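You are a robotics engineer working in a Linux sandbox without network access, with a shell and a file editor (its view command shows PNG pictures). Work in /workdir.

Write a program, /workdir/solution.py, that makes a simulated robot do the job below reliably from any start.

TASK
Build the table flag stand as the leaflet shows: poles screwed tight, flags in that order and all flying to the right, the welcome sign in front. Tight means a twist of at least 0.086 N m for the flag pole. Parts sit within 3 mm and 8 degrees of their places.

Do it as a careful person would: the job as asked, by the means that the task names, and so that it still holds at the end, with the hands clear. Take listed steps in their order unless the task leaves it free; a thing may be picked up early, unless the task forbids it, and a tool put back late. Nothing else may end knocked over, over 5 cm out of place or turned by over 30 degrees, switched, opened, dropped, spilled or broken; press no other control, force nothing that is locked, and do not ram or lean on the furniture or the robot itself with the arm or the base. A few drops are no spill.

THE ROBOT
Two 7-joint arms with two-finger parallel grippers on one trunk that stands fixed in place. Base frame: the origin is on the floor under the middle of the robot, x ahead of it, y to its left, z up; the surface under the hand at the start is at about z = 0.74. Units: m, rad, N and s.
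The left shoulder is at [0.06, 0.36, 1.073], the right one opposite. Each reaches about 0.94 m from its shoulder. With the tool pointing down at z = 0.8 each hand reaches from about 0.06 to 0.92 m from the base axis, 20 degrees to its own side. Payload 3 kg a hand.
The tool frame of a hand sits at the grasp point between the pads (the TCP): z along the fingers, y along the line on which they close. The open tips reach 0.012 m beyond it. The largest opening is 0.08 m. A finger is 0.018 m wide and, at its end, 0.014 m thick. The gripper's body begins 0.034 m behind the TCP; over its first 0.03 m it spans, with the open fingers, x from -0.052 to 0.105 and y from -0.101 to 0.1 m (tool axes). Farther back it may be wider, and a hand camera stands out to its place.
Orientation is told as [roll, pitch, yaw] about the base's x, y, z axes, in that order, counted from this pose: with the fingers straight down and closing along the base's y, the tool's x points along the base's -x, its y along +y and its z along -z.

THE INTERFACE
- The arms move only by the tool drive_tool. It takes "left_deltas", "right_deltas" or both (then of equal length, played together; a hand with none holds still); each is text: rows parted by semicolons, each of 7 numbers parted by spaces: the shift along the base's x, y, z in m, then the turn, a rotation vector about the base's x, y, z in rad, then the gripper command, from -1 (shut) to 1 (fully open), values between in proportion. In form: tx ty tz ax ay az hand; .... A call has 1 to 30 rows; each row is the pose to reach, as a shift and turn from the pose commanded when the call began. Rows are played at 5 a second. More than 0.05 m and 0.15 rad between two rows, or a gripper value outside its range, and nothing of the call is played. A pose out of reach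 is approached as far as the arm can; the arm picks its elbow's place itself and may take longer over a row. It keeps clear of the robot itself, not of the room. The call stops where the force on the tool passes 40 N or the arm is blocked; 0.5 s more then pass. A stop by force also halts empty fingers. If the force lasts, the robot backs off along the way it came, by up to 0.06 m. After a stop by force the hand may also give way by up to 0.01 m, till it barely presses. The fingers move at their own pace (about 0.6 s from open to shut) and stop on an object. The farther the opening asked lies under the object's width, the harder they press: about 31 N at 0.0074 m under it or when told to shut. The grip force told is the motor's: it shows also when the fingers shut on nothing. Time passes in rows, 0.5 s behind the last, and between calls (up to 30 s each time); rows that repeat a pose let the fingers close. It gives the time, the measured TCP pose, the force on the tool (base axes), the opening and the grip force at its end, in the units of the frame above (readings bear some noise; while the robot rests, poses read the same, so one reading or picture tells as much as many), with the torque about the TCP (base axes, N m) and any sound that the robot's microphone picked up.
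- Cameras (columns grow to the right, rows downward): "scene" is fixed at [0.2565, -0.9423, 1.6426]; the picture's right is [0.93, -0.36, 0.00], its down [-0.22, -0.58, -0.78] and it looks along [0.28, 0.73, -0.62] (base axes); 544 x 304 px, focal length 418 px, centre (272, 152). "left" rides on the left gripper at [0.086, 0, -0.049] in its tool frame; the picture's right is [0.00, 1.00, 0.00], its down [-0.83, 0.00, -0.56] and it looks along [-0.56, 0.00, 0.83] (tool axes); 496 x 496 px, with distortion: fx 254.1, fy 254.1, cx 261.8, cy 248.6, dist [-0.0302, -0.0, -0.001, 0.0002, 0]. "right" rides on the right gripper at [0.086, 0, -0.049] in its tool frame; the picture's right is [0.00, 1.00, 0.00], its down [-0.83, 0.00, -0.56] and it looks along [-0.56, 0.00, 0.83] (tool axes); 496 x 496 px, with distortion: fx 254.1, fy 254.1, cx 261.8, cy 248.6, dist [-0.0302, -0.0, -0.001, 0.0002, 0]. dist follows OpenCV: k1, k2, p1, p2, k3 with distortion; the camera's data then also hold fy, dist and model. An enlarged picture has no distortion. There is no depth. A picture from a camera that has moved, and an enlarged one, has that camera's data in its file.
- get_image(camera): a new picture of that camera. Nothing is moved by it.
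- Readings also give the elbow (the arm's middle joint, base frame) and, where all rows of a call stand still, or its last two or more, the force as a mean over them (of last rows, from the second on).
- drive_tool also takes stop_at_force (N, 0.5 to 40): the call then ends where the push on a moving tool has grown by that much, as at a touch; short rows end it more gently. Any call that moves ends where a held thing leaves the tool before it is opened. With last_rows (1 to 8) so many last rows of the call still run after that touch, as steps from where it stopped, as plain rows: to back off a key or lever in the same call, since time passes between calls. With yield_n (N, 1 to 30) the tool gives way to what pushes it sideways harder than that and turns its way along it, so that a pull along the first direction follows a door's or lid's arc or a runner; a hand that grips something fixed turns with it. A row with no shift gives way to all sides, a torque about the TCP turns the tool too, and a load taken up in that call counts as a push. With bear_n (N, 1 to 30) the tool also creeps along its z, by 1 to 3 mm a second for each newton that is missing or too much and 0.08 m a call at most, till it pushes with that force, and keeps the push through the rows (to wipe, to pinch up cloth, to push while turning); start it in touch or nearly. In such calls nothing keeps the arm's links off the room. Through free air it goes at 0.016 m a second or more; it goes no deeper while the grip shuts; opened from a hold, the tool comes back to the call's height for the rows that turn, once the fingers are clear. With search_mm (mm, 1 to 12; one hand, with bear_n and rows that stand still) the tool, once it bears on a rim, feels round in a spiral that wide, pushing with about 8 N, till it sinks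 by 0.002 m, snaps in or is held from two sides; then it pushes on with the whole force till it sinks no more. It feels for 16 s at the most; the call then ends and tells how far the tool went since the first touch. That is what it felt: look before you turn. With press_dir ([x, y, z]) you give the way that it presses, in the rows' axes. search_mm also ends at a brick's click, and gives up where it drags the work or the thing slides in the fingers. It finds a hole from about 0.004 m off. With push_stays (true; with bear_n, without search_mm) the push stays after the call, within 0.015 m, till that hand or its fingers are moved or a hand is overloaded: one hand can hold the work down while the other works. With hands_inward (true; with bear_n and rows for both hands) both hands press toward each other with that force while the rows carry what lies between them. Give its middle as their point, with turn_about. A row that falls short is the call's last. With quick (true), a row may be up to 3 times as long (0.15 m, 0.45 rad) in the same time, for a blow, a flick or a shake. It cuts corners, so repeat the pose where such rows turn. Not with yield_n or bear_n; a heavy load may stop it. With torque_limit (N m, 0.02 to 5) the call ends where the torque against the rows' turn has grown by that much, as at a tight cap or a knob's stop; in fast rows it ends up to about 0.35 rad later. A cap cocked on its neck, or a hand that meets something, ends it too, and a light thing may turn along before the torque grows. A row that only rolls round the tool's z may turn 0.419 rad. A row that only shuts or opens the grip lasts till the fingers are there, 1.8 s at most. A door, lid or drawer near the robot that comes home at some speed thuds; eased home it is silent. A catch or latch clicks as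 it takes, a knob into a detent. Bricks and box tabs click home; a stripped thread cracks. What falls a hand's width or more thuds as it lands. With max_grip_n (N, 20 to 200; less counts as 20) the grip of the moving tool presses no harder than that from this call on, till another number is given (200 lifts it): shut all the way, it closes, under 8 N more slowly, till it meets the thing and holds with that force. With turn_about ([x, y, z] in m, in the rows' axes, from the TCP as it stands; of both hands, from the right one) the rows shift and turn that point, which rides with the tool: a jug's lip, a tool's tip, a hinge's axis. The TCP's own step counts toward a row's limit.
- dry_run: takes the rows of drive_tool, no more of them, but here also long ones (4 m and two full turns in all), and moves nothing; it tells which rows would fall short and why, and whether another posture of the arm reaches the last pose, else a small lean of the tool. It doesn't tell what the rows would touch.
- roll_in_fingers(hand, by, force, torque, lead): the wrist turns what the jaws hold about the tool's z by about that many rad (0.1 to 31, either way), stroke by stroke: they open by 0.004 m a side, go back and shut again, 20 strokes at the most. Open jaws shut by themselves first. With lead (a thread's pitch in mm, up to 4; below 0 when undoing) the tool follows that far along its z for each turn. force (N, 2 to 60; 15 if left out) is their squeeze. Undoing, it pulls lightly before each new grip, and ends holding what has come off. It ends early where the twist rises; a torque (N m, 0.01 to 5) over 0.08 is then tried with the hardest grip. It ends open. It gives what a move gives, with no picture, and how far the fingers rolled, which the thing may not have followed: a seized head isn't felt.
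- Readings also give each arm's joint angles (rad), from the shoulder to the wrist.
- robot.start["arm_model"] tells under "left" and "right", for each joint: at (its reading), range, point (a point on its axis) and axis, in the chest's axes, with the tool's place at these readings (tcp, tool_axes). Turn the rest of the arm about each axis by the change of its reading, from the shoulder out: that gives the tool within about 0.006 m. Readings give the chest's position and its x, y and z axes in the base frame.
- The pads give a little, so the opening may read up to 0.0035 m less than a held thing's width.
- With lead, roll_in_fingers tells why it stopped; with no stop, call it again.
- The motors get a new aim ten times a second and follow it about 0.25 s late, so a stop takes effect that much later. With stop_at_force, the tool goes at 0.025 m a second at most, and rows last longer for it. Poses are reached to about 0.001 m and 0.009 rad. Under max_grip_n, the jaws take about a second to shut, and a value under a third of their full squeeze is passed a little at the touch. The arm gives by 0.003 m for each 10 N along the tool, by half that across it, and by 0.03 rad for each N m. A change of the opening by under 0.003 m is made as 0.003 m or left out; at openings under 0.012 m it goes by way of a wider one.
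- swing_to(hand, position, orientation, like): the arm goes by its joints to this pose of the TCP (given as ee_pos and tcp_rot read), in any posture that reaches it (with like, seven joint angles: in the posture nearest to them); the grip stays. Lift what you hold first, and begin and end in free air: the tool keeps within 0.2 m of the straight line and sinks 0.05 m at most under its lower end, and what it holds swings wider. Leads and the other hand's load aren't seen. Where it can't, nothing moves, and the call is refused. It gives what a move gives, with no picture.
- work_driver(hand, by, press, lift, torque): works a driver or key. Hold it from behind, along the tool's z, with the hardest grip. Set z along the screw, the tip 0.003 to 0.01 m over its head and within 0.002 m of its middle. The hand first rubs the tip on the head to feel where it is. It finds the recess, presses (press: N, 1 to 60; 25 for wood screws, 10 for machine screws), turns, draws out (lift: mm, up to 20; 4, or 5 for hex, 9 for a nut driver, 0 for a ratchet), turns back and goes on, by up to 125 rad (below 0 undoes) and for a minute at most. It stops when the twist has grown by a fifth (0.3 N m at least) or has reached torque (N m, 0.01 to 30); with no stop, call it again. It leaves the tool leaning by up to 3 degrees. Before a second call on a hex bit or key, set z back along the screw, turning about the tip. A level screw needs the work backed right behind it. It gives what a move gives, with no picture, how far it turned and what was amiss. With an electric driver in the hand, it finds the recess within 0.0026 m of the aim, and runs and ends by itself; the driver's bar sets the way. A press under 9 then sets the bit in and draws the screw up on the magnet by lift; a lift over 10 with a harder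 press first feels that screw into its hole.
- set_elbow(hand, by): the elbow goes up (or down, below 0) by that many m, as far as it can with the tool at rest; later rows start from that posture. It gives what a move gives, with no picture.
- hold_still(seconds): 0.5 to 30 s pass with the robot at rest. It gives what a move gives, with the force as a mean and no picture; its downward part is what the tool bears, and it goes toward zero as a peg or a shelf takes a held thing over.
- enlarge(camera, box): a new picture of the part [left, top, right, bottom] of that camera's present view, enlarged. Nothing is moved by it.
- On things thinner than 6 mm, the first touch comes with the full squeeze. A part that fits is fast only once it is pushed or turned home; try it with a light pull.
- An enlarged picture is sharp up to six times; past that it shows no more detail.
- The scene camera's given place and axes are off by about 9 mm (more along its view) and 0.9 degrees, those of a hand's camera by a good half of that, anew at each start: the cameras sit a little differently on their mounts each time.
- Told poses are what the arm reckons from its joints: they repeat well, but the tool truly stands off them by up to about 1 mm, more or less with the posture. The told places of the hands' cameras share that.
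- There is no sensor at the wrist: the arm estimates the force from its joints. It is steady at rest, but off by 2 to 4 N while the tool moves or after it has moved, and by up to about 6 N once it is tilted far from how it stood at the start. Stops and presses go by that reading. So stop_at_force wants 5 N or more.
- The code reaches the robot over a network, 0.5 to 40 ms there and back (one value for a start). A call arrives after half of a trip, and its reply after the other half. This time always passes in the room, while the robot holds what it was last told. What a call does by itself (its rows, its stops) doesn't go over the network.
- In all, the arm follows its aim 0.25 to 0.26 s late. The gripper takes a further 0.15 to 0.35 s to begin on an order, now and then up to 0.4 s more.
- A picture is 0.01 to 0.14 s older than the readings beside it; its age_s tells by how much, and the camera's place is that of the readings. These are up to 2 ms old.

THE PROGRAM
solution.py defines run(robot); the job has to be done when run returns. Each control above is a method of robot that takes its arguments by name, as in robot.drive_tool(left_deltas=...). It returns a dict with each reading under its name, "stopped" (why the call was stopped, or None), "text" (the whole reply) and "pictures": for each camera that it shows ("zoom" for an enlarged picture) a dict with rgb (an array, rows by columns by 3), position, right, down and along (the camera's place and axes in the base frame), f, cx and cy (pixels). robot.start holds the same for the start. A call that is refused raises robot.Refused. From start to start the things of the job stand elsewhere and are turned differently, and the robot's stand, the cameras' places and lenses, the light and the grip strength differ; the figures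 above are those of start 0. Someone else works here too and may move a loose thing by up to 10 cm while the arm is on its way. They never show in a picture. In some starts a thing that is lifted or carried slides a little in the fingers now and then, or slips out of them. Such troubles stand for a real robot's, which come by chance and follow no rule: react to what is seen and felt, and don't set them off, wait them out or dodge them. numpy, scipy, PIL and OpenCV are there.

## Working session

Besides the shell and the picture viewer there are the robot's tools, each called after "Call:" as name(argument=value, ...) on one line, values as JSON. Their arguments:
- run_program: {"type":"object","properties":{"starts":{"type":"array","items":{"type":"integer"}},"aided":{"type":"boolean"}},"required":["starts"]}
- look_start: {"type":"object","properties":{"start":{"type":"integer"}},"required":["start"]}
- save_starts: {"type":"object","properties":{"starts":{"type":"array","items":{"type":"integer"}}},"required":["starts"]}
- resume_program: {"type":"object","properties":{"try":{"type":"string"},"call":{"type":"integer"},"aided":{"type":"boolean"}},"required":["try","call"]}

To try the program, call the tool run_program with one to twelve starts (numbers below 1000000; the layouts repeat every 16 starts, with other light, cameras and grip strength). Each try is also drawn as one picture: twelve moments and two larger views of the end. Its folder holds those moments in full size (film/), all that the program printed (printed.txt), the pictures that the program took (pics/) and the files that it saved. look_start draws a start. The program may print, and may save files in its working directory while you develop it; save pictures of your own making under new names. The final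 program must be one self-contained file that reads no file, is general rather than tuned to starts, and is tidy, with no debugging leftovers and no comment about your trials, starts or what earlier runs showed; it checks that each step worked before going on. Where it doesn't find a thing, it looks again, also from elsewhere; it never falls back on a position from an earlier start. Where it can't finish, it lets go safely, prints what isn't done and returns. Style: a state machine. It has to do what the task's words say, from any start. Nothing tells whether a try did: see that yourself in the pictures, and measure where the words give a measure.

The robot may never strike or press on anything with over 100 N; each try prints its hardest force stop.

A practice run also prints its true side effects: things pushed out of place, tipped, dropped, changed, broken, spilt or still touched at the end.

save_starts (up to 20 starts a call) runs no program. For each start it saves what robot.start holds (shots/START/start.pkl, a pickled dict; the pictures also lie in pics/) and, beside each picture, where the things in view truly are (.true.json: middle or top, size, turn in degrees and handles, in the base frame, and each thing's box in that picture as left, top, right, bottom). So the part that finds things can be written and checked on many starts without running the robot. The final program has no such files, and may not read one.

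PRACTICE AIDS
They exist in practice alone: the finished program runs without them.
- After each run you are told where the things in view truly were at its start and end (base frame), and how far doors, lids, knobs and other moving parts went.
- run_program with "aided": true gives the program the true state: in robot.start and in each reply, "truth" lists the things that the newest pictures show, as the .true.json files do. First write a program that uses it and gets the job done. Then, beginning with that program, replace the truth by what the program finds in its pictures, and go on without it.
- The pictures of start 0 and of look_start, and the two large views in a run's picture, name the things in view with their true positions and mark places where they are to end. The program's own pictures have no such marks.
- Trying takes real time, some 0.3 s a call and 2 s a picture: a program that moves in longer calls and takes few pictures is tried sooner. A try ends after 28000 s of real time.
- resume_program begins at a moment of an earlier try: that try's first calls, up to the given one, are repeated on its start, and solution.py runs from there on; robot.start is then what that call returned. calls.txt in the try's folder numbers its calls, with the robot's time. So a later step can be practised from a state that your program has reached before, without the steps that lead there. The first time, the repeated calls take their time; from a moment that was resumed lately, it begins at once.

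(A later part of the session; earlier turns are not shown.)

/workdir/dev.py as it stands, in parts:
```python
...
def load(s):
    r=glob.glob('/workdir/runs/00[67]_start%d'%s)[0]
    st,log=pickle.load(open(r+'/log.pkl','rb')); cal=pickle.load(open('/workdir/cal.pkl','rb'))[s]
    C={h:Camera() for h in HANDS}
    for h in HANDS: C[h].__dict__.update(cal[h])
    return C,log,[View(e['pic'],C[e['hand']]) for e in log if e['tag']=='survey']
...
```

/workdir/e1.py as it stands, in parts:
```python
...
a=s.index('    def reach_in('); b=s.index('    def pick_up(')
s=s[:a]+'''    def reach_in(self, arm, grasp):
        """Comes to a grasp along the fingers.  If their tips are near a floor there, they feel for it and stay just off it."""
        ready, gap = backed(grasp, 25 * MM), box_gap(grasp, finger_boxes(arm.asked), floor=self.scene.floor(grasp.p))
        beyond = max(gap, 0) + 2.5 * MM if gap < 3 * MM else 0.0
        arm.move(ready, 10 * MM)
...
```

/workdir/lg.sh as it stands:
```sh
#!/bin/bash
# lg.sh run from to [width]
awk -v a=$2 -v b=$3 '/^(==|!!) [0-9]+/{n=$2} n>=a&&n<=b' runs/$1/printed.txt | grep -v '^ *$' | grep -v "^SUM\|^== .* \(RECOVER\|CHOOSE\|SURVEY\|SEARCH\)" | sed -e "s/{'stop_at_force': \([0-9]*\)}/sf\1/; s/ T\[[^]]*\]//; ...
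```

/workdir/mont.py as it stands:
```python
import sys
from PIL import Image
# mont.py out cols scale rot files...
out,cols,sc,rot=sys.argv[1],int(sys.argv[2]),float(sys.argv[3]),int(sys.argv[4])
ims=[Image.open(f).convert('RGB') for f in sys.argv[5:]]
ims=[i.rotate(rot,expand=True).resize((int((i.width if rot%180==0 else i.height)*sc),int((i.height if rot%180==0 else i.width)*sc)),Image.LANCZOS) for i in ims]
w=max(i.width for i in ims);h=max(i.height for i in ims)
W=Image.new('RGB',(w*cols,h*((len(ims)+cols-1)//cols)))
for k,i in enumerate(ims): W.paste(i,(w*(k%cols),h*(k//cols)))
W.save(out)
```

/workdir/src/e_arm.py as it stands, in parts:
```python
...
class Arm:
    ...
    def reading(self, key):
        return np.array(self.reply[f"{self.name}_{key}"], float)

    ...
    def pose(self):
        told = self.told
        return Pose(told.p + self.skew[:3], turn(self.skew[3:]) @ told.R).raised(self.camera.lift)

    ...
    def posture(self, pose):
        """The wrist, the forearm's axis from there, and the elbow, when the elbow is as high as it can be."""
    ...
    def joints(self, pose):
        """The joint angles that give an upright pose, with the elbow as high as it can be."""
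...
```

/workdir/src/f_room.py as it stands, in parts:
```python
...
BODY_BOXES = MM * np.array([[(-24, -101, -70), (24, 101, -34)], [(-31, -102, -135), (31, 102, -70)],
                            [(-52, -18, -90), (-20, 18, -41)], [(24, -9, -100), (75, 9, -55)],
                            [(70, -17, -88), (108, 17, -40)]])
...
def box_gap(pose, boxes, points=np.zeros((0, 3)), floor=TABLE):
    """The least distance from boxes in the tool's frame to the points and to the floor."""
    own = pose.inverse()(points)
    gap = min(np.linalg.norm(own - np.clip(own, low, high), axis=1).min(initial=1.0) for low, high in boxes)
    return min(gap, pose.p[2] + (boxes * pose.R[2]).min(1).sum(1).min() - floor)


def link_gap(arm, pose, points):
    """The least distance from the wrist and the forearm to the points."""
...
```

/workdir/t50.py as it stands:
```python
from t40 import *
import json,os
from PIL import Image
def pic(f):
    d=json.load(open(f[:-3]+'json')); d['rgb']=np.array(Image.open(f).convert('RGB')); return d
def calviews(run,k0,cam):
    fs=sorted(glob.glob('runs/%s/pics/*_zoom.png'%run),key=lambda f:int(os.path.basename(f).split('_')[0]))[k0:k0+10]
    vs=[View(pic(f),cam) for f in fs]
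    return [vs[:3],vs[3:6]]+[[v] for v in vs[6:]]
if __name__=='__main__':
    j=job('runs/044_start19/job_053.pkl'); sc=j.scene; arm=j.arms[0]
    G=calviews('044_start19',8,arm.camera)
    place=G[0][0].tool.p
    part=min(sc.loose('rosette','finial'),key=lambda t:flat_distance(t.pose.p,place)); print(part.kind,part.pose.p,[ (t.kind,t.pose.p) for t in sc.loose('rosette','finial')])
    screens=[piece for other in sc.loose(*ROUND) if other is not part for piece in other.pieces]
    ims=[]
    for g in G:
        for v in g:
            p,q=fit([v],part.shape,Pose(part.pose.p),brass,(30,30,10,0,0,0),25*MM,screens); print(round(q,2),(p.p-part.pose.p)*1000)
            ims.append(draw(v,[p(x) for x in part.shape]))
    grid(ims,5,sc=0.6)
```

```bash
cd /workdir; ./lg.sh 044_start16 636 900 190 | grep -av "^  fit.*q0\.[0-4]\|text:" | head -90
```

```text
== 646 FIT t1573 w1974
  #647 drive r n11  p[756.4, -75.0, 1096.0] F[0.0, 0.3, -1.5] op0.0 g20 stop11 held thing left the tool {'heard': 'thud'}
!! 647 FIT: the part has slipped out of the right hand ['thread_on', 'line_up', 'travel', 'swing_over', 'play', 'call']
  fit_691_76 q0.84 d[-2.38  1.49 -0.38] r[-16.   5.  -1.]
  fit_691_77 q1.00 d[ 2.47 -1.27 -0.75] r[14. -5.  4.]
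  fit_691_78 q0.84 d[-0.01 -0.    0.  ] r[-1.  0. -0.]
  fit_691_79 q1.00 d[-0.  0.  0.] r[ 0. -0.  0.]
  locate 691 flag [0.79 0.01 0.74] (array([ 0.78, -0.01,  0.75]), 90)
   B flag green None [0.817, 0.027, 0.743] 92 lean 90 
== 691 TAKE t1633 w2057 red None right 1.8 [30.  0. 51.] tilt 15  
  fit_697_80 q0.93 d[ 0.39  0.15 -0.02] r[-2. -0. 24.]
  #699 drive r n7 sf9 p[815.5, -101.2, 807.0] F[-0.8, 0.3, -1.5] op23.9 g0  
  fit_702_83 q0.82 d[-0.02  0.35  0.29] r[ 0.  6. -3.]
  fit_702_84 q0.54 d[-0.97  2.55  0.58] r[22. 20. 12.]
  fit_702_85 q0.85 d[-0.03  2.14  0.36] r[  0.   7. -62.]
  fit_702_86 q0.75 d[ 7.49  0.71 -3.79] r[   2. -136.   -7.]
  fit_702_87 q0.52 d[ 0.4   2.74 -1.48] r[22. -8. 13.]
  fit_702_88 q0.53 d[0.66 1.26 3.18] r[  3. -16. -47.]
  fit_702_89 q0.69 d[ 7.36  1.76 -0.51] r[  10. -135.  -14.]
  fit_702_92 q0.80 d[-0.67  0.48  5.89] r[ 1. 16. -4.]
  fit_702_93 q0.53 d[-4.64  2.44  5.3 ] r[21. 92. 13.]
  fit_702_94 q0.82 d[-0.71  2.23  5.89] r[  1.  18. -63.]
  fit_702_95 q0.67 d[4.19 0.97 0.44] r[  4. -82.  -8.]
  fit_702_96 q0.59 d[-1.42  3.05 -0.5 ] r[21. 32. 10.]
  fit_702_97 q0.76 d[ 3.44  2.1  -0.09] r[  5. -68. -59.]
  fit_702_98 q0.68 d[10.47  0.87 -4.16] r[   6. -197.   -5.]
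  fit_702_99 q0.70 d[ 0.79  2.77 -2.12] r[ 19. -14.  17.]
  fit_702_100 q0.68 d[ 9.25  1.44 -5.69] r[   4. -171.  -50.]
  fit_702_101 q0.67 d[-3.29  1.03 10.47] r[ 4. 63. -9.]
  fit_702_102 q0.65 d[-8.93  3.67  9.3 ] r[ 20. 185.  -2.]
  fit_702_103 q0.78 d[-2.78  2.34 10.76] r[  3.  55. -61.]
  fit_702_104 q0.64 d[1.57 1.02 4.96] r[  6. -33.  -7.]
  fit_702_105 q0.63 d[-3.55  3.41  3.99] r[20. 72.  5.]
  fit_702_106 q0.68 d[-0.55  1.58  3.39] r[  4.   7. -48.]
  fit_702_107 q0.61 d[ 5.99  0.8  -1.36] r[   9. -116.   -2.]
  fit_702_108 q0.56 d[ 0.18  3.   -0.43] r[19. -4. 14.]
  fit_702_109 q0.65 d[ 5.21  1.2  -2.36] r[  2. -99. -43.]
== 702 PUT_DOWN t1667 w2085
  fit_706_110 q0.82 d[ 0.38 -0.25  0.14] r[-3. -6.  2.]
  fit_706_111 q0.58 d[-0.99  2.39  0.86] r[22. 19. 13.]
  fit_706_112 q0.85 d[0.49 1.43 0.16] r[ -4.  -7. -57.]
  fit_706_113 q0.70 d[ 7.78  0.38 -4.17] r[  -1. -146.   -5.]
  fit_706_114 q0.59 d[ 1.49  2.91 -4.73] r[ 22. -27.  10.]
  fit_706_115 q0.64 d[2.73 0.98 2.88] r[  2. -57. -48.]
  fit_706_116 q0.67 d[4.37 1.86 2.57] r[ 11. -83. -16.]
  fit_706_117 q0.54 d[-0.1   0.85 -2.06] r[10.  4. 32.]
  fit_706_118 q0.55 d[-0.8   1.14  4.68] r[  0.  11. -39.]
  fit_706_119 q0.81 d[-0.53 -0.2   5.56] r[-2.  9.  2.]
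  fit_706_120 q0.53 d[-6.27  2.48  5.03] r[ 19. 127.  11.]
  fit_706_121 q0.82 d[-0.36  1.51  5.64] r[ -2.   7. -56.]
  fit_706_122 q0.70 d[ 3.75 -0.1  -0.53] r[  2. -75.   4.]
  fit_706_123 q0.63 d[-1.74  3.58 -0.83] r[21. 36.  1.]
  fit_706_124 q0.59 d[1.22 1.18 7.01] r[  1. -30. -49.]
  fit_706_125 q0.64 d[4.03 1.92 3.76] r[ 11. -77. -17.]
  fit_706_126 q0.62 d[ 2.58  3.15 -3.98] r[ 21. -49.  11.]
  fit_706_127 q0.56 d[ 4.29  1.07 -1.89] r[  2. -84. -42.]
  fit_706_128 q0.69 d[-3.43  0.04  9.9 ] r[ 1. 64.  1.]
  fit_706_129 q0.59 d[-9.    3.32  9.29] r[ 18. 185.   0.]
  fit_706_131 q0.64 d[ 0.77 -0.09  3.68] r[  4. -18.   5.]
  fit_706_132 q0.66 d[-3.55  3.73  4.04] r[21. 71. -1.]
  fit_706_134 q0.56 d[ 6.48  0.38 -2.  ] r[   7. -124.    1.]
  fit_706_135 q0.66 d[ 3.23  3.66 -0.27] r[ 23. -61.   5.]
  fit_706_136 q0.68 d[ 5.2   1.   -2.91] r[   2. -103.  -41.]
  #708 drive r n8 sf8 p[479.5, -20.8, 795.4] F[0.3, 1.1, 0.0] op1.1 g29  
  #709 drive r n5 sf8 p[479.4, -21.1, 790.9] F[-1.9, 0.2, 0.6] op1.1 g29  
  fit_714_137 q0.85 d[-0.35 -0.44  0.08] r[-1. -0. -0.]
== 714 TAKE t1692 w2129 red 2 left 1.5 [ 0.  0. 47.] tilt 0  
  fit_720_140 q1.00 d[ 0.36 -0.38  0.01] r[-0.  0.  1.]
  #722 drive l n8 sf9 p[499.7, 0.9, 785.4] F[0.1, -0.4, -0.6] op24.3 g0  
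  fit_728_143 q0.93 d[ 0.59 -0.08 -0.05] r[  0. -12.  -0.]
== 728 FIT t1725 w2154
  fit_733_144 q1.00 d[-0.28  0.05  0.11] r[-0.  5.  1.]
  fit_733_145 q1.00 d[-1.37  0.62 -0.  ] r[-0.  0.  0.]
  #739 drive l n8 sf7 p[599.2, 1.6, 1004.1] F[0.2, -1.4, -0.9] op11.0 g29  
  #740 drive l n16 sf8 p[598.9, 1.5, 940.0] F[0.2, -0.2, -1.0] op11.0 g29  
== 742 CHECK t1746 w2184
  fit_743_146 q0.86 d[-0.1   0.17  1.09] r[-0.  0.  2.]
check flag 2 1.1 0.1
== 743 SWING t1746 w2193 yellow None right 2.6 [ 46.98 -17.1   51.  ] tilt 15  
  fit_749_149 q0.99 d[ 1.63  2.43 -0.05] r[-0.  0. 22.]
  #751 drive r n5 sf9 p[871.1, -139.5, 818.5] F[-0.7, 2.5, -1.4] op0.0 g23  
  #752 drive r n15 sf14 p[843.4, -136.9, 818.4] F[1.3, 0.7, -2.2] op0.0 g22  
!! 754 SWING: a flag is not where it was expected ['swing', 'sight', 'measure']
  fit_797_155 q0.87 d[-1.59  0.63 -0.59] r[-26.  12.  -1.]
  fit_797_156 q1.00 d[ 1.71 -0.46 -1.53] r[ 27. -11.   3.]
  fit_797_157 q0.88 d[-0.01  0.03  0.01] r[-0.  0. -1.]
  fit_797_158 q1.00 d[ 0. -0. -0.] r[-0. -0.  0.]
  locate 797 flag [0.79 0.01 0.74] (array([ 0.78, -0.01,  0.75]), 90)
  fit_811_159 q0.60 d[ 0.13  0.23 -0.52] r[ -7. -64.  17.]
  fit_811_160 q0.97 d[ 0.17 -2.08  5.13] r[ 9. 77. 27.]
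```

```bash
cd /workdir; ./lg.sh 044_start16 811 1300 190 | grep -av "^  fit\|text:" | head -50; R=runs/044_start16; python mont.py v/a.png 4 0.7 0 $R/fit_691_79.jpg $R/fit_702_83.jpg $(ls $R/fit_754_*.jpg | head -1) $(ls $R/fit_82*.jpg $R/fit_83*.jpg| awk -F_ '{k=$3} !(k in s){s[k]=1;print}' | head -5)
```

```text
== 811 SWING t1858 w2309 yellow None right 2.9 [ 59.01 -37.65  51.  ] tilt 0  
  #815 drive r n5 sf9 p[851.3, -140.3, 816.2] F[-1.1, 0.6, -2.7] op0.0 g23  
  #816 drive r n15 sf14 p[815.0, -120.2, 816.4] F[-0.1, 0.7, -0.1] op0.0 g23  
== 818 TAKE t1886 w2340 yellow None right 2.2 [70.  0. 51.] tilt 0  
  #822 drive r n7 sf9 p[801.1, -114.4, 806.2] F[1.1, 0.6, -0.8] op23.9 g0  
== 827 PUT_DOWN t1906 w2357
  #831 drive r n3  p[442.5, -32.4, 845.1] F[1.2, 1.5, 0.7] op0.8 g29 stop2 force on the tool passed  
!! 831 PUT_DOWN: the right arm did not arrive (stop2 force on the tool passed its limit at 43 N (the readings are from after the stop); the commanded pose is now the measured one) ['put_down
== 833 PUT_DOWN t1921 w2387
!! 837 PUT_DOWN: the right arm did not arrive (it fell short) ['put_down', 'travel', 'follow']
== 839 PUT_DOWN t1935 w2409
!! 843 PUT_DOWN: the right arm did not arrive (it fell short) ['put_down', 'travel', 'follow']
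== 845 PUT_DOWN t1949 w2429
!! 851 PUT_DOWN: the right arm did not arrive (it fell short) ['put_down', 'move', 'follow']
== 853 LAY_DOWN t1968 w2457
  #857 drive r n22 sf9 p[500.6, 0.8, 836.0] F[-0.4, 0.7, 0.1] op0.8 g29 stop5 force on the tool changed 
  locate 901 flag [0.79 0.01 0.74] (array([ 0.78, -0.01,  0.75]), 90)
  locate 913 flag [0.48 0.09 0.74] (array([0.46, 0.08, 0.75]), 80)
   B flag green None [0.817, 0.027, 0.743] 90 lean 90 
   B flag yellow None [0.514, 0.087, 0.763] -86 lean 80 
!! 913 CHOOSE: no flag can be brought to its post []
  locate 953 flag [0.79 0.01 0.74] (array([ 0.78, -0.01,  0.75]), 90)
  locate 965 flag [0.48 0.09 0.74] (array([0.46, 0.08, 0.75]), 80)
   B flag green None [0.817, 0.027, 0.743] 92 lean 90 
   B flag yellow None [0.514, 0.087, 0.763] -86 lean 80 
!! 965 CHOOSE: no flag can be brought to its post []
  locate 1005 flag [0.79 0.01 0.74] (array([ 0.78, -0.01,  0.75]), 90)
  locate 1017 flag [0.48 0.09 0.74] (array([0.46, 0.08, 0.75]), 80)
   B flag green None [0.817, 0.027, 0.743] 92 lean 90 
   B flag yellow None [0.514, 0.087, 0.763] -86 lean 80 
!! 1017 CHOOSE: no flag can be brought to its post []
  locate 1057 flag [0.79 0.01 0.74] (array([ 0.78, -0.01,  0.75]), 90)
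  locate 1069 flag [0.49 0.1  0.74] (array([0.46, 0.08, 0.75]), 80)
   B flag green None [0.816, 0.027, 0.743] 92 lean 90 
   B flag yellow None [0.514, 0.087, 0.763] -86 lean 80 
!! 1069 CHOOSE: no flag can be brought to its post []
  locate 1109 flag [0.79 0.01 0.74] (array([ 0.78, -0.01,  0.75]), 90)
  locate 1121 flag [0.48 0.09 0.74] (array([0.46, 0.08, 0.75]), 80)
   B flag green None [0.817, 0.027, 0.743] 91 lean 90 
   B flag yellow None [0.514, 0.087, 0.763] -86 lean 80 
!! 1121 CHOOSE: no flag can be brought to its post []
  locate 1161 flag [0.79 0.01 0.74] (array([ 0.78, -0.01,  0.75]), 90)
  locate 1173 flag [0.48 0.09 0.74] (array([0.46, 0.08, 0.75]), 80)
   B flag green None [0.817, 0.027, 0.743] 92 lean 90 
   B flag yellow None [0.514, 0.087, 0.763] -86 lean 80 
!! 1173 CHOOSE: no flag can be brought to its post []
  locate 1213 flag [0.79 0.01 0.74] (array([ 0.78, -0.01,  0.75]), 90)
  locate 1225 flag [0.49 0.1  0.74] (array([0.46, 0.08, 0.75]), 80)
   B flag green None [0.817, 0.027, 0.743] 91 lean 90 
   B flag yellow None [0.514, 0.087, 0.763] -86 lean 80 ls: cannot access 'runs/044_start16/fit_83*.jpg': No such file or directory
```

View /workdir/v/a.png

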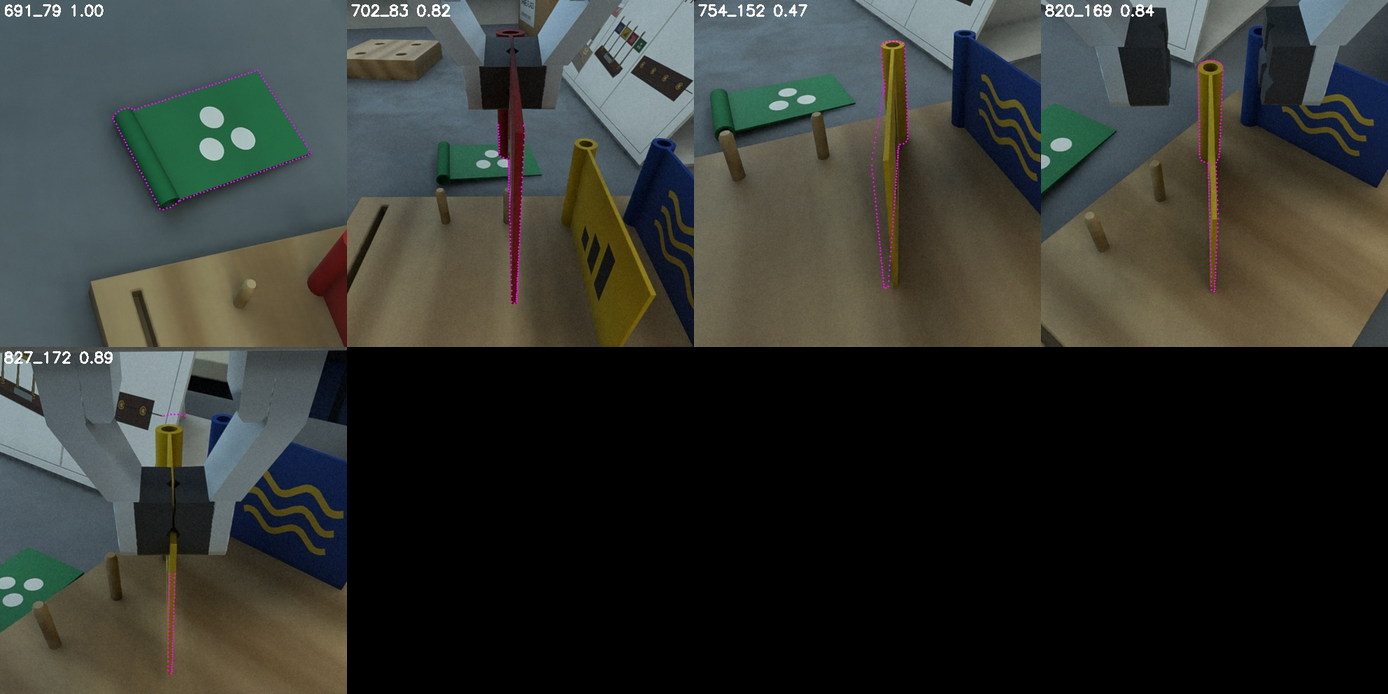

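```bash
cd /workdir; ./lg.sh 044_start22 244 470 170 | grep -av "text:" | grep -av "fit.*q0\.[0-5]" | head -70; grep -a "TAKE.*\[[357]0\." runs/0[34]*/printed.txt | cut -c6-120 | awk '{print $1,$2,$6,$8,$9,$10,$NF}' | tr '\n' ';' | cut -c1-1500
```

```text
== 244 TAKE t408 w524 pole 3 left 0.3 [  0.   0. 169.] tilt 0  
  fit_250_30 q0.99 d[0.25 1.91 0.06] r[8. 4. 0.]
  #252 drive l n9 sf9 p[530.1, 583.6, 916.4] F[1.6, 0.9, -0.5] op26.1 g0  
  #255 drive l n6  p[531.2, 584.2, 956.0] F[0.1, -1.9, -0.6] op0.0 g17 stop6 held thing left the tool;  
!! 255 TAKE: the part has slipped out of the left hand ['take', 'move', 'follow', 'play', 'call']
  fit_297_31 q0.68 d[-0.03  1.19  4.37] r[ 7.  5. -0.]
  fit_297_33 q0.67 d[0.11 0.03 4.96] r[ 1. -2.  0.]
  locate 297 pole [0.53 0.58 0.74] (array([0.53, 0.58, 0.76]), 0)
== 297 TAKE t485 w606 pole 3 left 0.1 [  0.   0. 169.] tilt 0  
  fit_301_35 q0.77 d[ 0.18  9.75 -0.06] r[-2.  1. -0.]
  #303 drive l n9 sf9 p[520.6, 588.1, 934.4] F[-0.7, -0.7, 1.4] op26.1 g0  
!! 304 TAKE: the fingers missed the pole ['take', 'grasp', 'shut_on']
  fit_345_36 q0.66 d[0.22 0.19 6.27] r[-0.  5. -0.]
  fit_345_38 q0.66 d[-0.02  0.03  2.07] r[ 0.  0. -0.]
  locate 345 pole [0.53 0.58 0.74] (array([0.53, 0.59, 0.77]), 0)
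== 345 TAKE t554 w679 pole 3 left 0.1 [  0.   0. 169.] tilt 0  
  fit_349_40 q0.82 d[-9.65  1.94 -0.06] r[-2. -1.  0.]
  #351 drive l n10 sf9 p[520.2, 583.1, 934.3] F[-0.1, -0.7, 0.3] op26.1 g0  
!! 353 TAKE: the fingers missed the pole ['take', 'grasp', 'shut_on']
  fit_394_41 q0.66 d[0.8  0.21 4.99] r[-3. -5.  0.]
  fit_394_43 q0.68 d[-0.01  0.04  1.43] r[ 0.  0. -0.]
  locate 394 pole [0.52 0.57 0.74] (array([0.53, 0.58, 0.77]), 0)
== 394 TAKE t626 w753 pole 3 left 0.2 [  0.   0. 169.] tilt 0  
  fit_398_45 q0.81 d[-5.06 -8.47 -0.06] r[ 1. -0.  0.]
  #400 drive l n9 sf9 p[522.6, 577.3, 936.0] F[-0.5, -1.3, -0.6] op26.1 g0  
!! 402 TAKE: the fingers missed the pole ['take', 'grasp', 'shut_on']
  fit_443_46 q0.65 d[-0.48  0.3   5.32] r[-10.  -1.   0.]
  fit_443_48 q0.65 d[-0.04 -0.01  0.87] r[-0.  0. -0.]
  locate 443 pole [0.53 0.58 0.74] (array([0.53, 0.58, 0.77]), 0)
== 443 TAKE t695 w830 pole 3 left 0.1 [  0.   0. 169.] tilt 0  
  #449 drive l n10 sf9 p[522.6, 583.4, 939.3] F[-1.7, -0.7, 0.7] op26.1 g0  
  fit_452_51 q0.89 d[-1.87  7.55 -5.53] r[43. 13.  0.]
== 452 FIT t717 w851
  fit_457_52 q0.85 d[-0.44 -3.46 -8.  ] r[-20.   2.  -0.]
  fit_457_53 q0.89 d[-0.05 -4.95 -6.17] r[-29.  -1.   0.]
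  fit_457_54 q0.91 d[ 0.26 -6.11 -3.42] r[-37.  -3.   0.]
  fit_457_55 q0.98 d[-0.34  0.18 -0.  ] r[0. 0. 0.]
  #464 drive l n8 sf7 p[621.7, 52.9, 972.3] F[-1.7, -0.6, -0.7] op5.4 g22 stop8 force on the tool changed  
  #465 drive l n6 {'bear_n': 5} p[621.5, 52.5, 972.3] F[-1.3, -1.3, 3.1] op5.4 g22  
  fit_472_56 q0.94 d[ 2.13 -3.82  0.34] r[-22. -13.   0.]
  fit_472_57 q0.97 d[ 0.29 -0.09 -0.  ] r[-0.  0.  0.]
  #478 drive l n8 sf7 p[621.3, 51.6, 966.7] F[-0.4, -3.7, -1.9] op5.4 g22 stop8 force on the tool changed  
  #479 roll_ l n1 {'by': 31, 'force': 30, 'torque': 0.1, 'lead': 1.0} p[621.2, 50.0, 964.4] F[2.0, -0.9, 0.1] op12.3 g0  {'fingers rolled': 18.326, 'strokes': 7}
  #480 roll_ l n1 {'by': 31, 'force': 30, 'torque': 0.1, 'lead': 1.0} p[620.6, 50.5, 963.4] F[0.2, -0.6, -0.8] op12.0 g0  {'fingers rolled': 12.479, 'strokes': 8}
  #481 roll_ l n1 {'by': 31, 'force': 30, 'torque': 0.1, 'lead': 1.0} p[621.0, 49.8, 964.3] F[-1.4, -0.4, -0.7] op12.3 g0  {'fingers rolled': 16.232, 'strokes': 6}
044_start16/printed.txt:== 691 red right 1.8 [30. 15;044_start16/printed.txt:== 818 yellow right 2.2 [70. 0;044_start17/printed.txt:== 452 blue right 1.6 [50. 15;044_start18/printed.txt:== 397 red right 1.8 [70. 0;044_start18/printed.txt:== 845 green left 1.3 [30. 15;044_start20/printed.txt:== 594 blue right 1.4 [50. 0;044_start22/printed.txt:== 634 green right 1.6 [30. 15;044_start22/printed.txt:== 711 yellow right 1.8 [30. 15;044_start22/printed.txt:== 771 blue right 2.2 [70. 15;044_start23/printed.txt:== 709 yellow right 1.9 [30. 25;044_start24/printed.txt:== 346 green right 1.7 [30. 15;044_start24/printed.txt:== 443 blue right 1.9 [30. 0;044_start28/printed.txt:== 573 blue right 1.2 [50. 0;
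```

```bash
cd /workdir; f(){ ./lg.sh $1 $2 $3 170 | grep -av "text:" | grep -av "fit.*q0\.[0-4]" | head -$4; echo; }; f 044_start28 462 479 14; f 044_start20 484 530 26; f 044_start18 735 860 50; f 044_start28 728 782 22
```

```text
== 473 TAKE t1282 w1637 red 2 right 2.4 [ 0.  0. 47.] tilt 0  
  fit_476_108 q0.97 d[1.18 0.07 0.06] r[ 3.  0. -0.]
  #478 drive r n8 sf9 p[535.5, -36.8, 803.8] F[-0.7, -1.4, -1.7] op24.0 g0 stop8 arm was blocked (forearm  {'the right forearm leant on something, up to 46 N': '', 'harde
  #479 drive r n5 sf12 p[534.5, -30.9, 794.1] F[-1.0, -2.8, -1.7] op24.0 g0 stop5 arm was blocked (forearm  {'the right forearm leant on something, up to 44 N': '', 'hard
!! 479 TAKE: the fingers met something on their way down ['take', 'grasp', 'come_down']

== 492 FIT t1373 w1757
  fit_497_95 q0.83 d[-0.52 -0.15  0.14] r[-4. 19.  0.]
  fit_497_96 q0.55 d[-0.47 -0.    0.1 ] r[ 2. 20. 59.]
  fit_497_98 q0.82 d[ 8.13 -0.27  0.86] r[  -6. -125.    2.]
  fit_497_100 q0.54 d[ 1.73 -0.62 -0.92] r[ -8. -27. -37.]
  fit_497_101 q0.52 d[ 5.82  1.44 -1.34] r[ 14. -94.  15.]
  fit_497_103 q0.69 d[ 3.38 -0.59 -1.72] r[-13. -49. -32.]
  fit_497_104 q0.82 d[-0.76 -0.16  6.02] r[-4. 21.  1.]
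  fit_497_107 q0.57 d[-1.44  1.19  5.28] r[12. 24. 12.]
  fit_497_109 q0.51 d[ 2.09 -0.18 -3.44] r[ -4. -25. -23.]
  fit_497_110 q0.55 d[-0.38  2.24  5.15] r[25.  7. 21.]
  fit_497_112 q0.69 d[-0.54 -0.5   5.13] r[-13.  11. -27.]
  fit_497_113 q0.60 d[ 2.39 -0.02  3.84] r[  3. -39.   9.]
  fit_497_116 q0.54 d[1.29 0.15 2.32] r[ -1. -17.  20.]
  fit_497_118 q0.54 d[ 1.4  -0.2   3.02] r[ -2. -18. -19.]
  fit_497_119 q0.56 d[-2.71  2.36  5.77] r[22. 46. 30.]
  fit_497_122 q1.00 d[-1.57 -1.09 -0.  ] r[-0.  1. -0.]
  #499 drive r n8 sf7 p[503.6, -85.3, 1017.8] F[1.8, -1.5, -1.8] op10.9 g21  
  #500 drive r n17 sf8 p[503.6, -85.2, 1017.7] F[0.3, -0.3, 0.6] op10.9 g21 stop3 force on the tool changed 
  #501 drive r n17 sf11 p[503.7, -85.1, 1017.7] F[2.1, -0.5, 0.5] op10.9 g21 stop3 force on the tool changed 
!! 501 FIT: the flag sticks on its post ['drive_home']
== 503 FIT t1394 w1789
  fit_508_123 q0.90 d[ 0.05 -0.49  0.53] r[-10.  12.   2.]
  fit_508_124 q0.97 d[ 0.09  0.69 -0.  ] r[ 0. -0. -0.]
  #510 drive r n8 sf7 p[504.8, -83.5, 1016.7] F[1.1, -0.5, 2.1] op10.9 g22  
  #511 drive r n16 sf8 p[504.4, -83.0, 1001.8] F[2.3, -0.3, -1.7] op10.9 g21 stop6 force on the tool changed 

== 736 CHECK t1672 w2092
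  fit_737_274 q0.52 d[ 0.3  -0.26 -0.02] r[ 0.  0. -0.]
  fit_737_275 q0.90 d[-0.96 -0.18 -2.9 ] r[-186.   -4.   -1.]
check sign 4 -2.9 -0.1
== 737 REVISIT t1672 w2093
== 742 CHECK t1685 w2103
  fit_743_276 q0.92 d[0.06 1.22 2.  ] r[ -0.   0. -18.]
  fit_743_278 q0.51 d[0.23 1.2  1.9 ] r[-0.  0. -2.]
check flag 3 2.1 -0.9
== 743 MEND t1685 w2104
  fit_745_279 q0.89 d[ 0.83  0.32 -1.99] r[2. 0. 3.]
  #747 drive l n5 sf9 p[573.1, -148.7, 952.2] F[-0.1, 0.0, 1.1] op23.9 g0  
== 751 CHECK t1696 w2117
  fit_752_282 q0.81 d[0.45 1.43 5.32] r[ 0. -0. -2.]
check flag 3 5.3 -0.1
== 752 MEND t1696 w2118
  fit_754_285 q0.84 d[0.14 0.06 0.63] r[ 3. -0.  0.]
  #756 drive l n5 sf9 p[573.4, -148.0, 958.1] F[-0.5, -0.2, 1.5] op23.6 g0  
!! 757 MEND: the fingers missed the flag ['reseat', 'grasp', 'shut_on']
   B flag green 3 [0.573, -0.14, 0.932] -90 lean 0 doubts 1
   B sign  4 [0.537, 0.05, 0.779] -90 lean 11 
== 784 REVISIT t1733 w2182
== 789 CHECK t1747 w2195
!! 790 CHECK: a flag is not where it was expected ['check_seat', 'check_seat', 'measure']
  fit_831_294 q0.92 d[-0.19  0.32 -0.79] r[-9. 15. -2.]
  fit_831_295 q0.62 d[ 0.49 -0.27 -1.99] r[  9. -16.   1.]
  fit_831_296 q0.92 d[ 0.    0.   -0.01] r[-0. -0. -0.]
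  fit_831_297 q0.62 d[ 0.02 -0.01 -0.03] r[-0. -0.  0.]
  locate 831 flag [0.38 0.52 0.74] (array([0.31, 0.52, 0.74]), 0)
   B sign  4 [0.537, 0.05, 0.779] -90 lean 11 
== 831 REVISIT t1800 w2248
== 836 CHECK t1814 w2256
  fit_837_298 q0.78 d[ 0.22  0.22 -0.57] r[ 0.  0. -2.]
check flag 2 0.2 0.1
== 837 REVISIT t1814 w2257
== 838 CHECK t1816 w2258
  fit_839_301 q0.83 d[-0.16  0.87  1.9 ] r[ 0. -0. 13.]
check flag 1 1.8 -0.3
== 839 REVISIT t1816 w2259
== 844 CHECK t1827 w2266
  fit_845_304 q0.94 d[-0.27  1.11  0.82] r[-0. -0. 12.]
  fit_845_305 q0.52 d[-0.21  1.11  1.17] r[-0. -0. -8.]
  fit_845_306 q0.56 d[0.12 1.12 1.16] r[-0.  0. 26.]
check flag 0 0.8 0.6
== 845 TAKE t1827 w2267 green None left 1.3 [30.  0. 51.] tilt 15  
  fit_849_307 q0.89 d[0.21 0.49 0.03] r[ 2.  1. -0.]
  fit_849_308 q0.78 d[0.14 0.4  0.02] r[  1.   0. 149.]
  fit_849_309 q0.57 d[0.25 0.37 0.04] r[   2.   -0. -142.]
  #851 drive l n7 sf9 p[337.5, 516.1, 791.4] F[0.5, -0.9, 0.5] op24.3 g0  
  fit_854_310 q1.00 d[-0.33  0.14  0.36] r[ 1. -3. -1.]

== 734 CHECK t1733 w2205
  fit_735_264 q0.71 d[ 0.21  0.63 -0.04] r[0. 0. 0.]
  fit_735_265 q0.85 d[0.47 0.12 4.68] r[ 53. -10.  -0.]
check sign 4 4.7 -0.0
== 735 MEND t1733 w2206
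!! 735 MEND: no arm can take hold of the sign ['regrasp']
== 762 REVISIT t1767 w2244
== 767 CHECK t1782 w2253
  fit_768_266 q0.65 d[-0.58  0.33 -0.01] r[-0.  0.  0.]
  fit_768_267 q0.97 d[ 0.43 -0.19 -2.01] r[-143.   -9.   -0.]
check sign 4 -2.0 -0.1
== 768 REVISIT t1782 w2254
== 771 CHECK t1788 w2258
  fit_772_268 q0.98 d[-0.01 -1.31  1.55] r[  0.   0. -20.]
check flag 3 0.6 1.3
== 772 REVISIT t1788 w2259
== 773 CHECK t1791 w2260
  fit_774_271 q0.98 d[ 0.14 -0.44  0.48] r[0. 0. 2.]
check flag 2 1.1 0.6
== 774 REVISIT t1791 w2261
== 779 CHECK t1801 w2268
!! 780 CHECK: a flag is not where it was expected ['check_seat', 'check_seat', 'measure']
```

```bash
cd /workdir; grep -a -A1 "^!! 479" runs/044_start28/printed.txt | cut -c1-700; cat > t60.py <<'E'
from t54 import *
j=job('runs/044_start18/job_757.pkl'); print([a.opening for a in j.arms],[a.reading('grasp_force') for a in j.arms])
j=job('runs/044_start28/job_479.pkl'); a=j.arms[1]; sc=j.scene
print(a.pose.p,math.degrees(a.pose.yaw),a.reading('elbow'),a.posture(a.pose),a.reading('joint angles'),np.array(a.joints(a.pose)))
for t in sc.things:
    if t.kind in('pole','flag'): print(t.kind,t.post,t.pose.p,round(1000*link_gap(a,a.pose,t.points)), round(1000*box_gap(a.pose,BODY_BOXES,t.points,-1)))
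print(link_gap(a,a.pose,sc.clutter))
E
python t60.py; grep -ah "leant on" runs/04*/printed.txt | grep -a "#" | cut -c1-260; grep -ac "leant on" runs/0[34]*/printed.txt | grep -v ":0"
```

```text
!! 479 TAKE: the fingers met something on their way down ['take', 'grasp', 'come_down']
   text: ["right joints allow a turn about the tool's z of: [1.571, -5.411]", 'the right forearm leant on something, up to 44 N', 'hardest press of base, trunk or arm so far: 46 N', 'stops so far: 2', 'stopped in row 5 (right hand): the arm was blocked (forearm on something outside); the commanded pose is now the measured one'] [[-0.675, -0.539, 0.0, 2.473, 0.0, 1.208, -0.674], [1.101, 0.614, -0.469, 2.089, 0.553, 0.536, 0.75]]
[0.0004, 0.0144] [array(31.8), array(0.1)]
[ 0.54 -0.03  0.79] -29.96867837346582 [ 0.2  -0.16  1.29] (array([ 0.46, -0.08,  1.  ]), array([-0.38, -0.26,  0.89]), array([ 0.25, -0.23,  1.3 ])) [ 1.1   0.61 -0.47  2.09  0.55  0.54  0.75] [0.6  0.54 0.   2.12 0.   0.48 1.13]
pole 2 [0.5  0.24 0.78] 226 176
pole 3 [0.54 0.34 0.78] 320 260
pole 1 [0.46 0.15 0.78] 128 111
pole 0 [0.42 0.06 0.78] 33 28
flag 3 [0.54 0.34 0.89] 317 261
flag None [ 0.53 -0.03  0.74] 88 32
flag None [ 0.78 -0.06  0.76] 220 186
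flag None [ 0.82 -0.06  0.76] 259 228
0.31418933469937116
  #478 drive r n8 {'stop_at_force': 9} p[535.5, -36.8, 803.8] F[-0.7, -1.4, -1.7] T[0.12, -0.09, 0.0] op24.0 g0 stopped in row 8 (right hand): the arm was blocked (forearm  {'the right forearm leant on something, up to 46 N': '', 'hardest press of base, trunk 
  #479 drive r n5 {'stop_at_force': 12} p[534.5, -30.9, 794.1] F[-1.0, -2.8, -1.7] T[0.43, -0.25, 0.11] op24.0 g0 stopped in row 5 (right hand): the arm was blocked (forearm  {'the right forearm leant on something, up to 44 N': '', 'hardest press of base, trun
runs/030_start4/printed.txt:2
runs/044_start28/printed.txt:3
```

```bash
cd /workdir; grep -aoh " op-\?[01]\.[0-9] " runs/04*/printed.txt runs/03[4-8]*/printed.txt | sort | uniq -c | tr '\n' ';'; python - <<'E'
from t50 import *
import collections
c=collections.Counter()
for f in glob.glob('runs/04[04]_*/job_*.pkl'):
    d=pickle.load(open(f,'rb'))
    for a in d['arms']:
        o=a['reply'].get(a['name']+'_opening')
        if o is not None and o<0.002: c[(round(o*1000,1),a['loaded'])]+=1
print(sorted(c.items()))
E
```

```text
     86  op0.0 ;      7  op0.8 ;      4  op1.0 ;     18  op1.1 ;      8  op1.2 ;[((0.0, False), 126), ((0.0, True), 13), ((0.4, False), 3), ((0.8, True), 7), ((1.0, True), 1), ((1.1, True), 9), ((1.2, True), 4)]
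```

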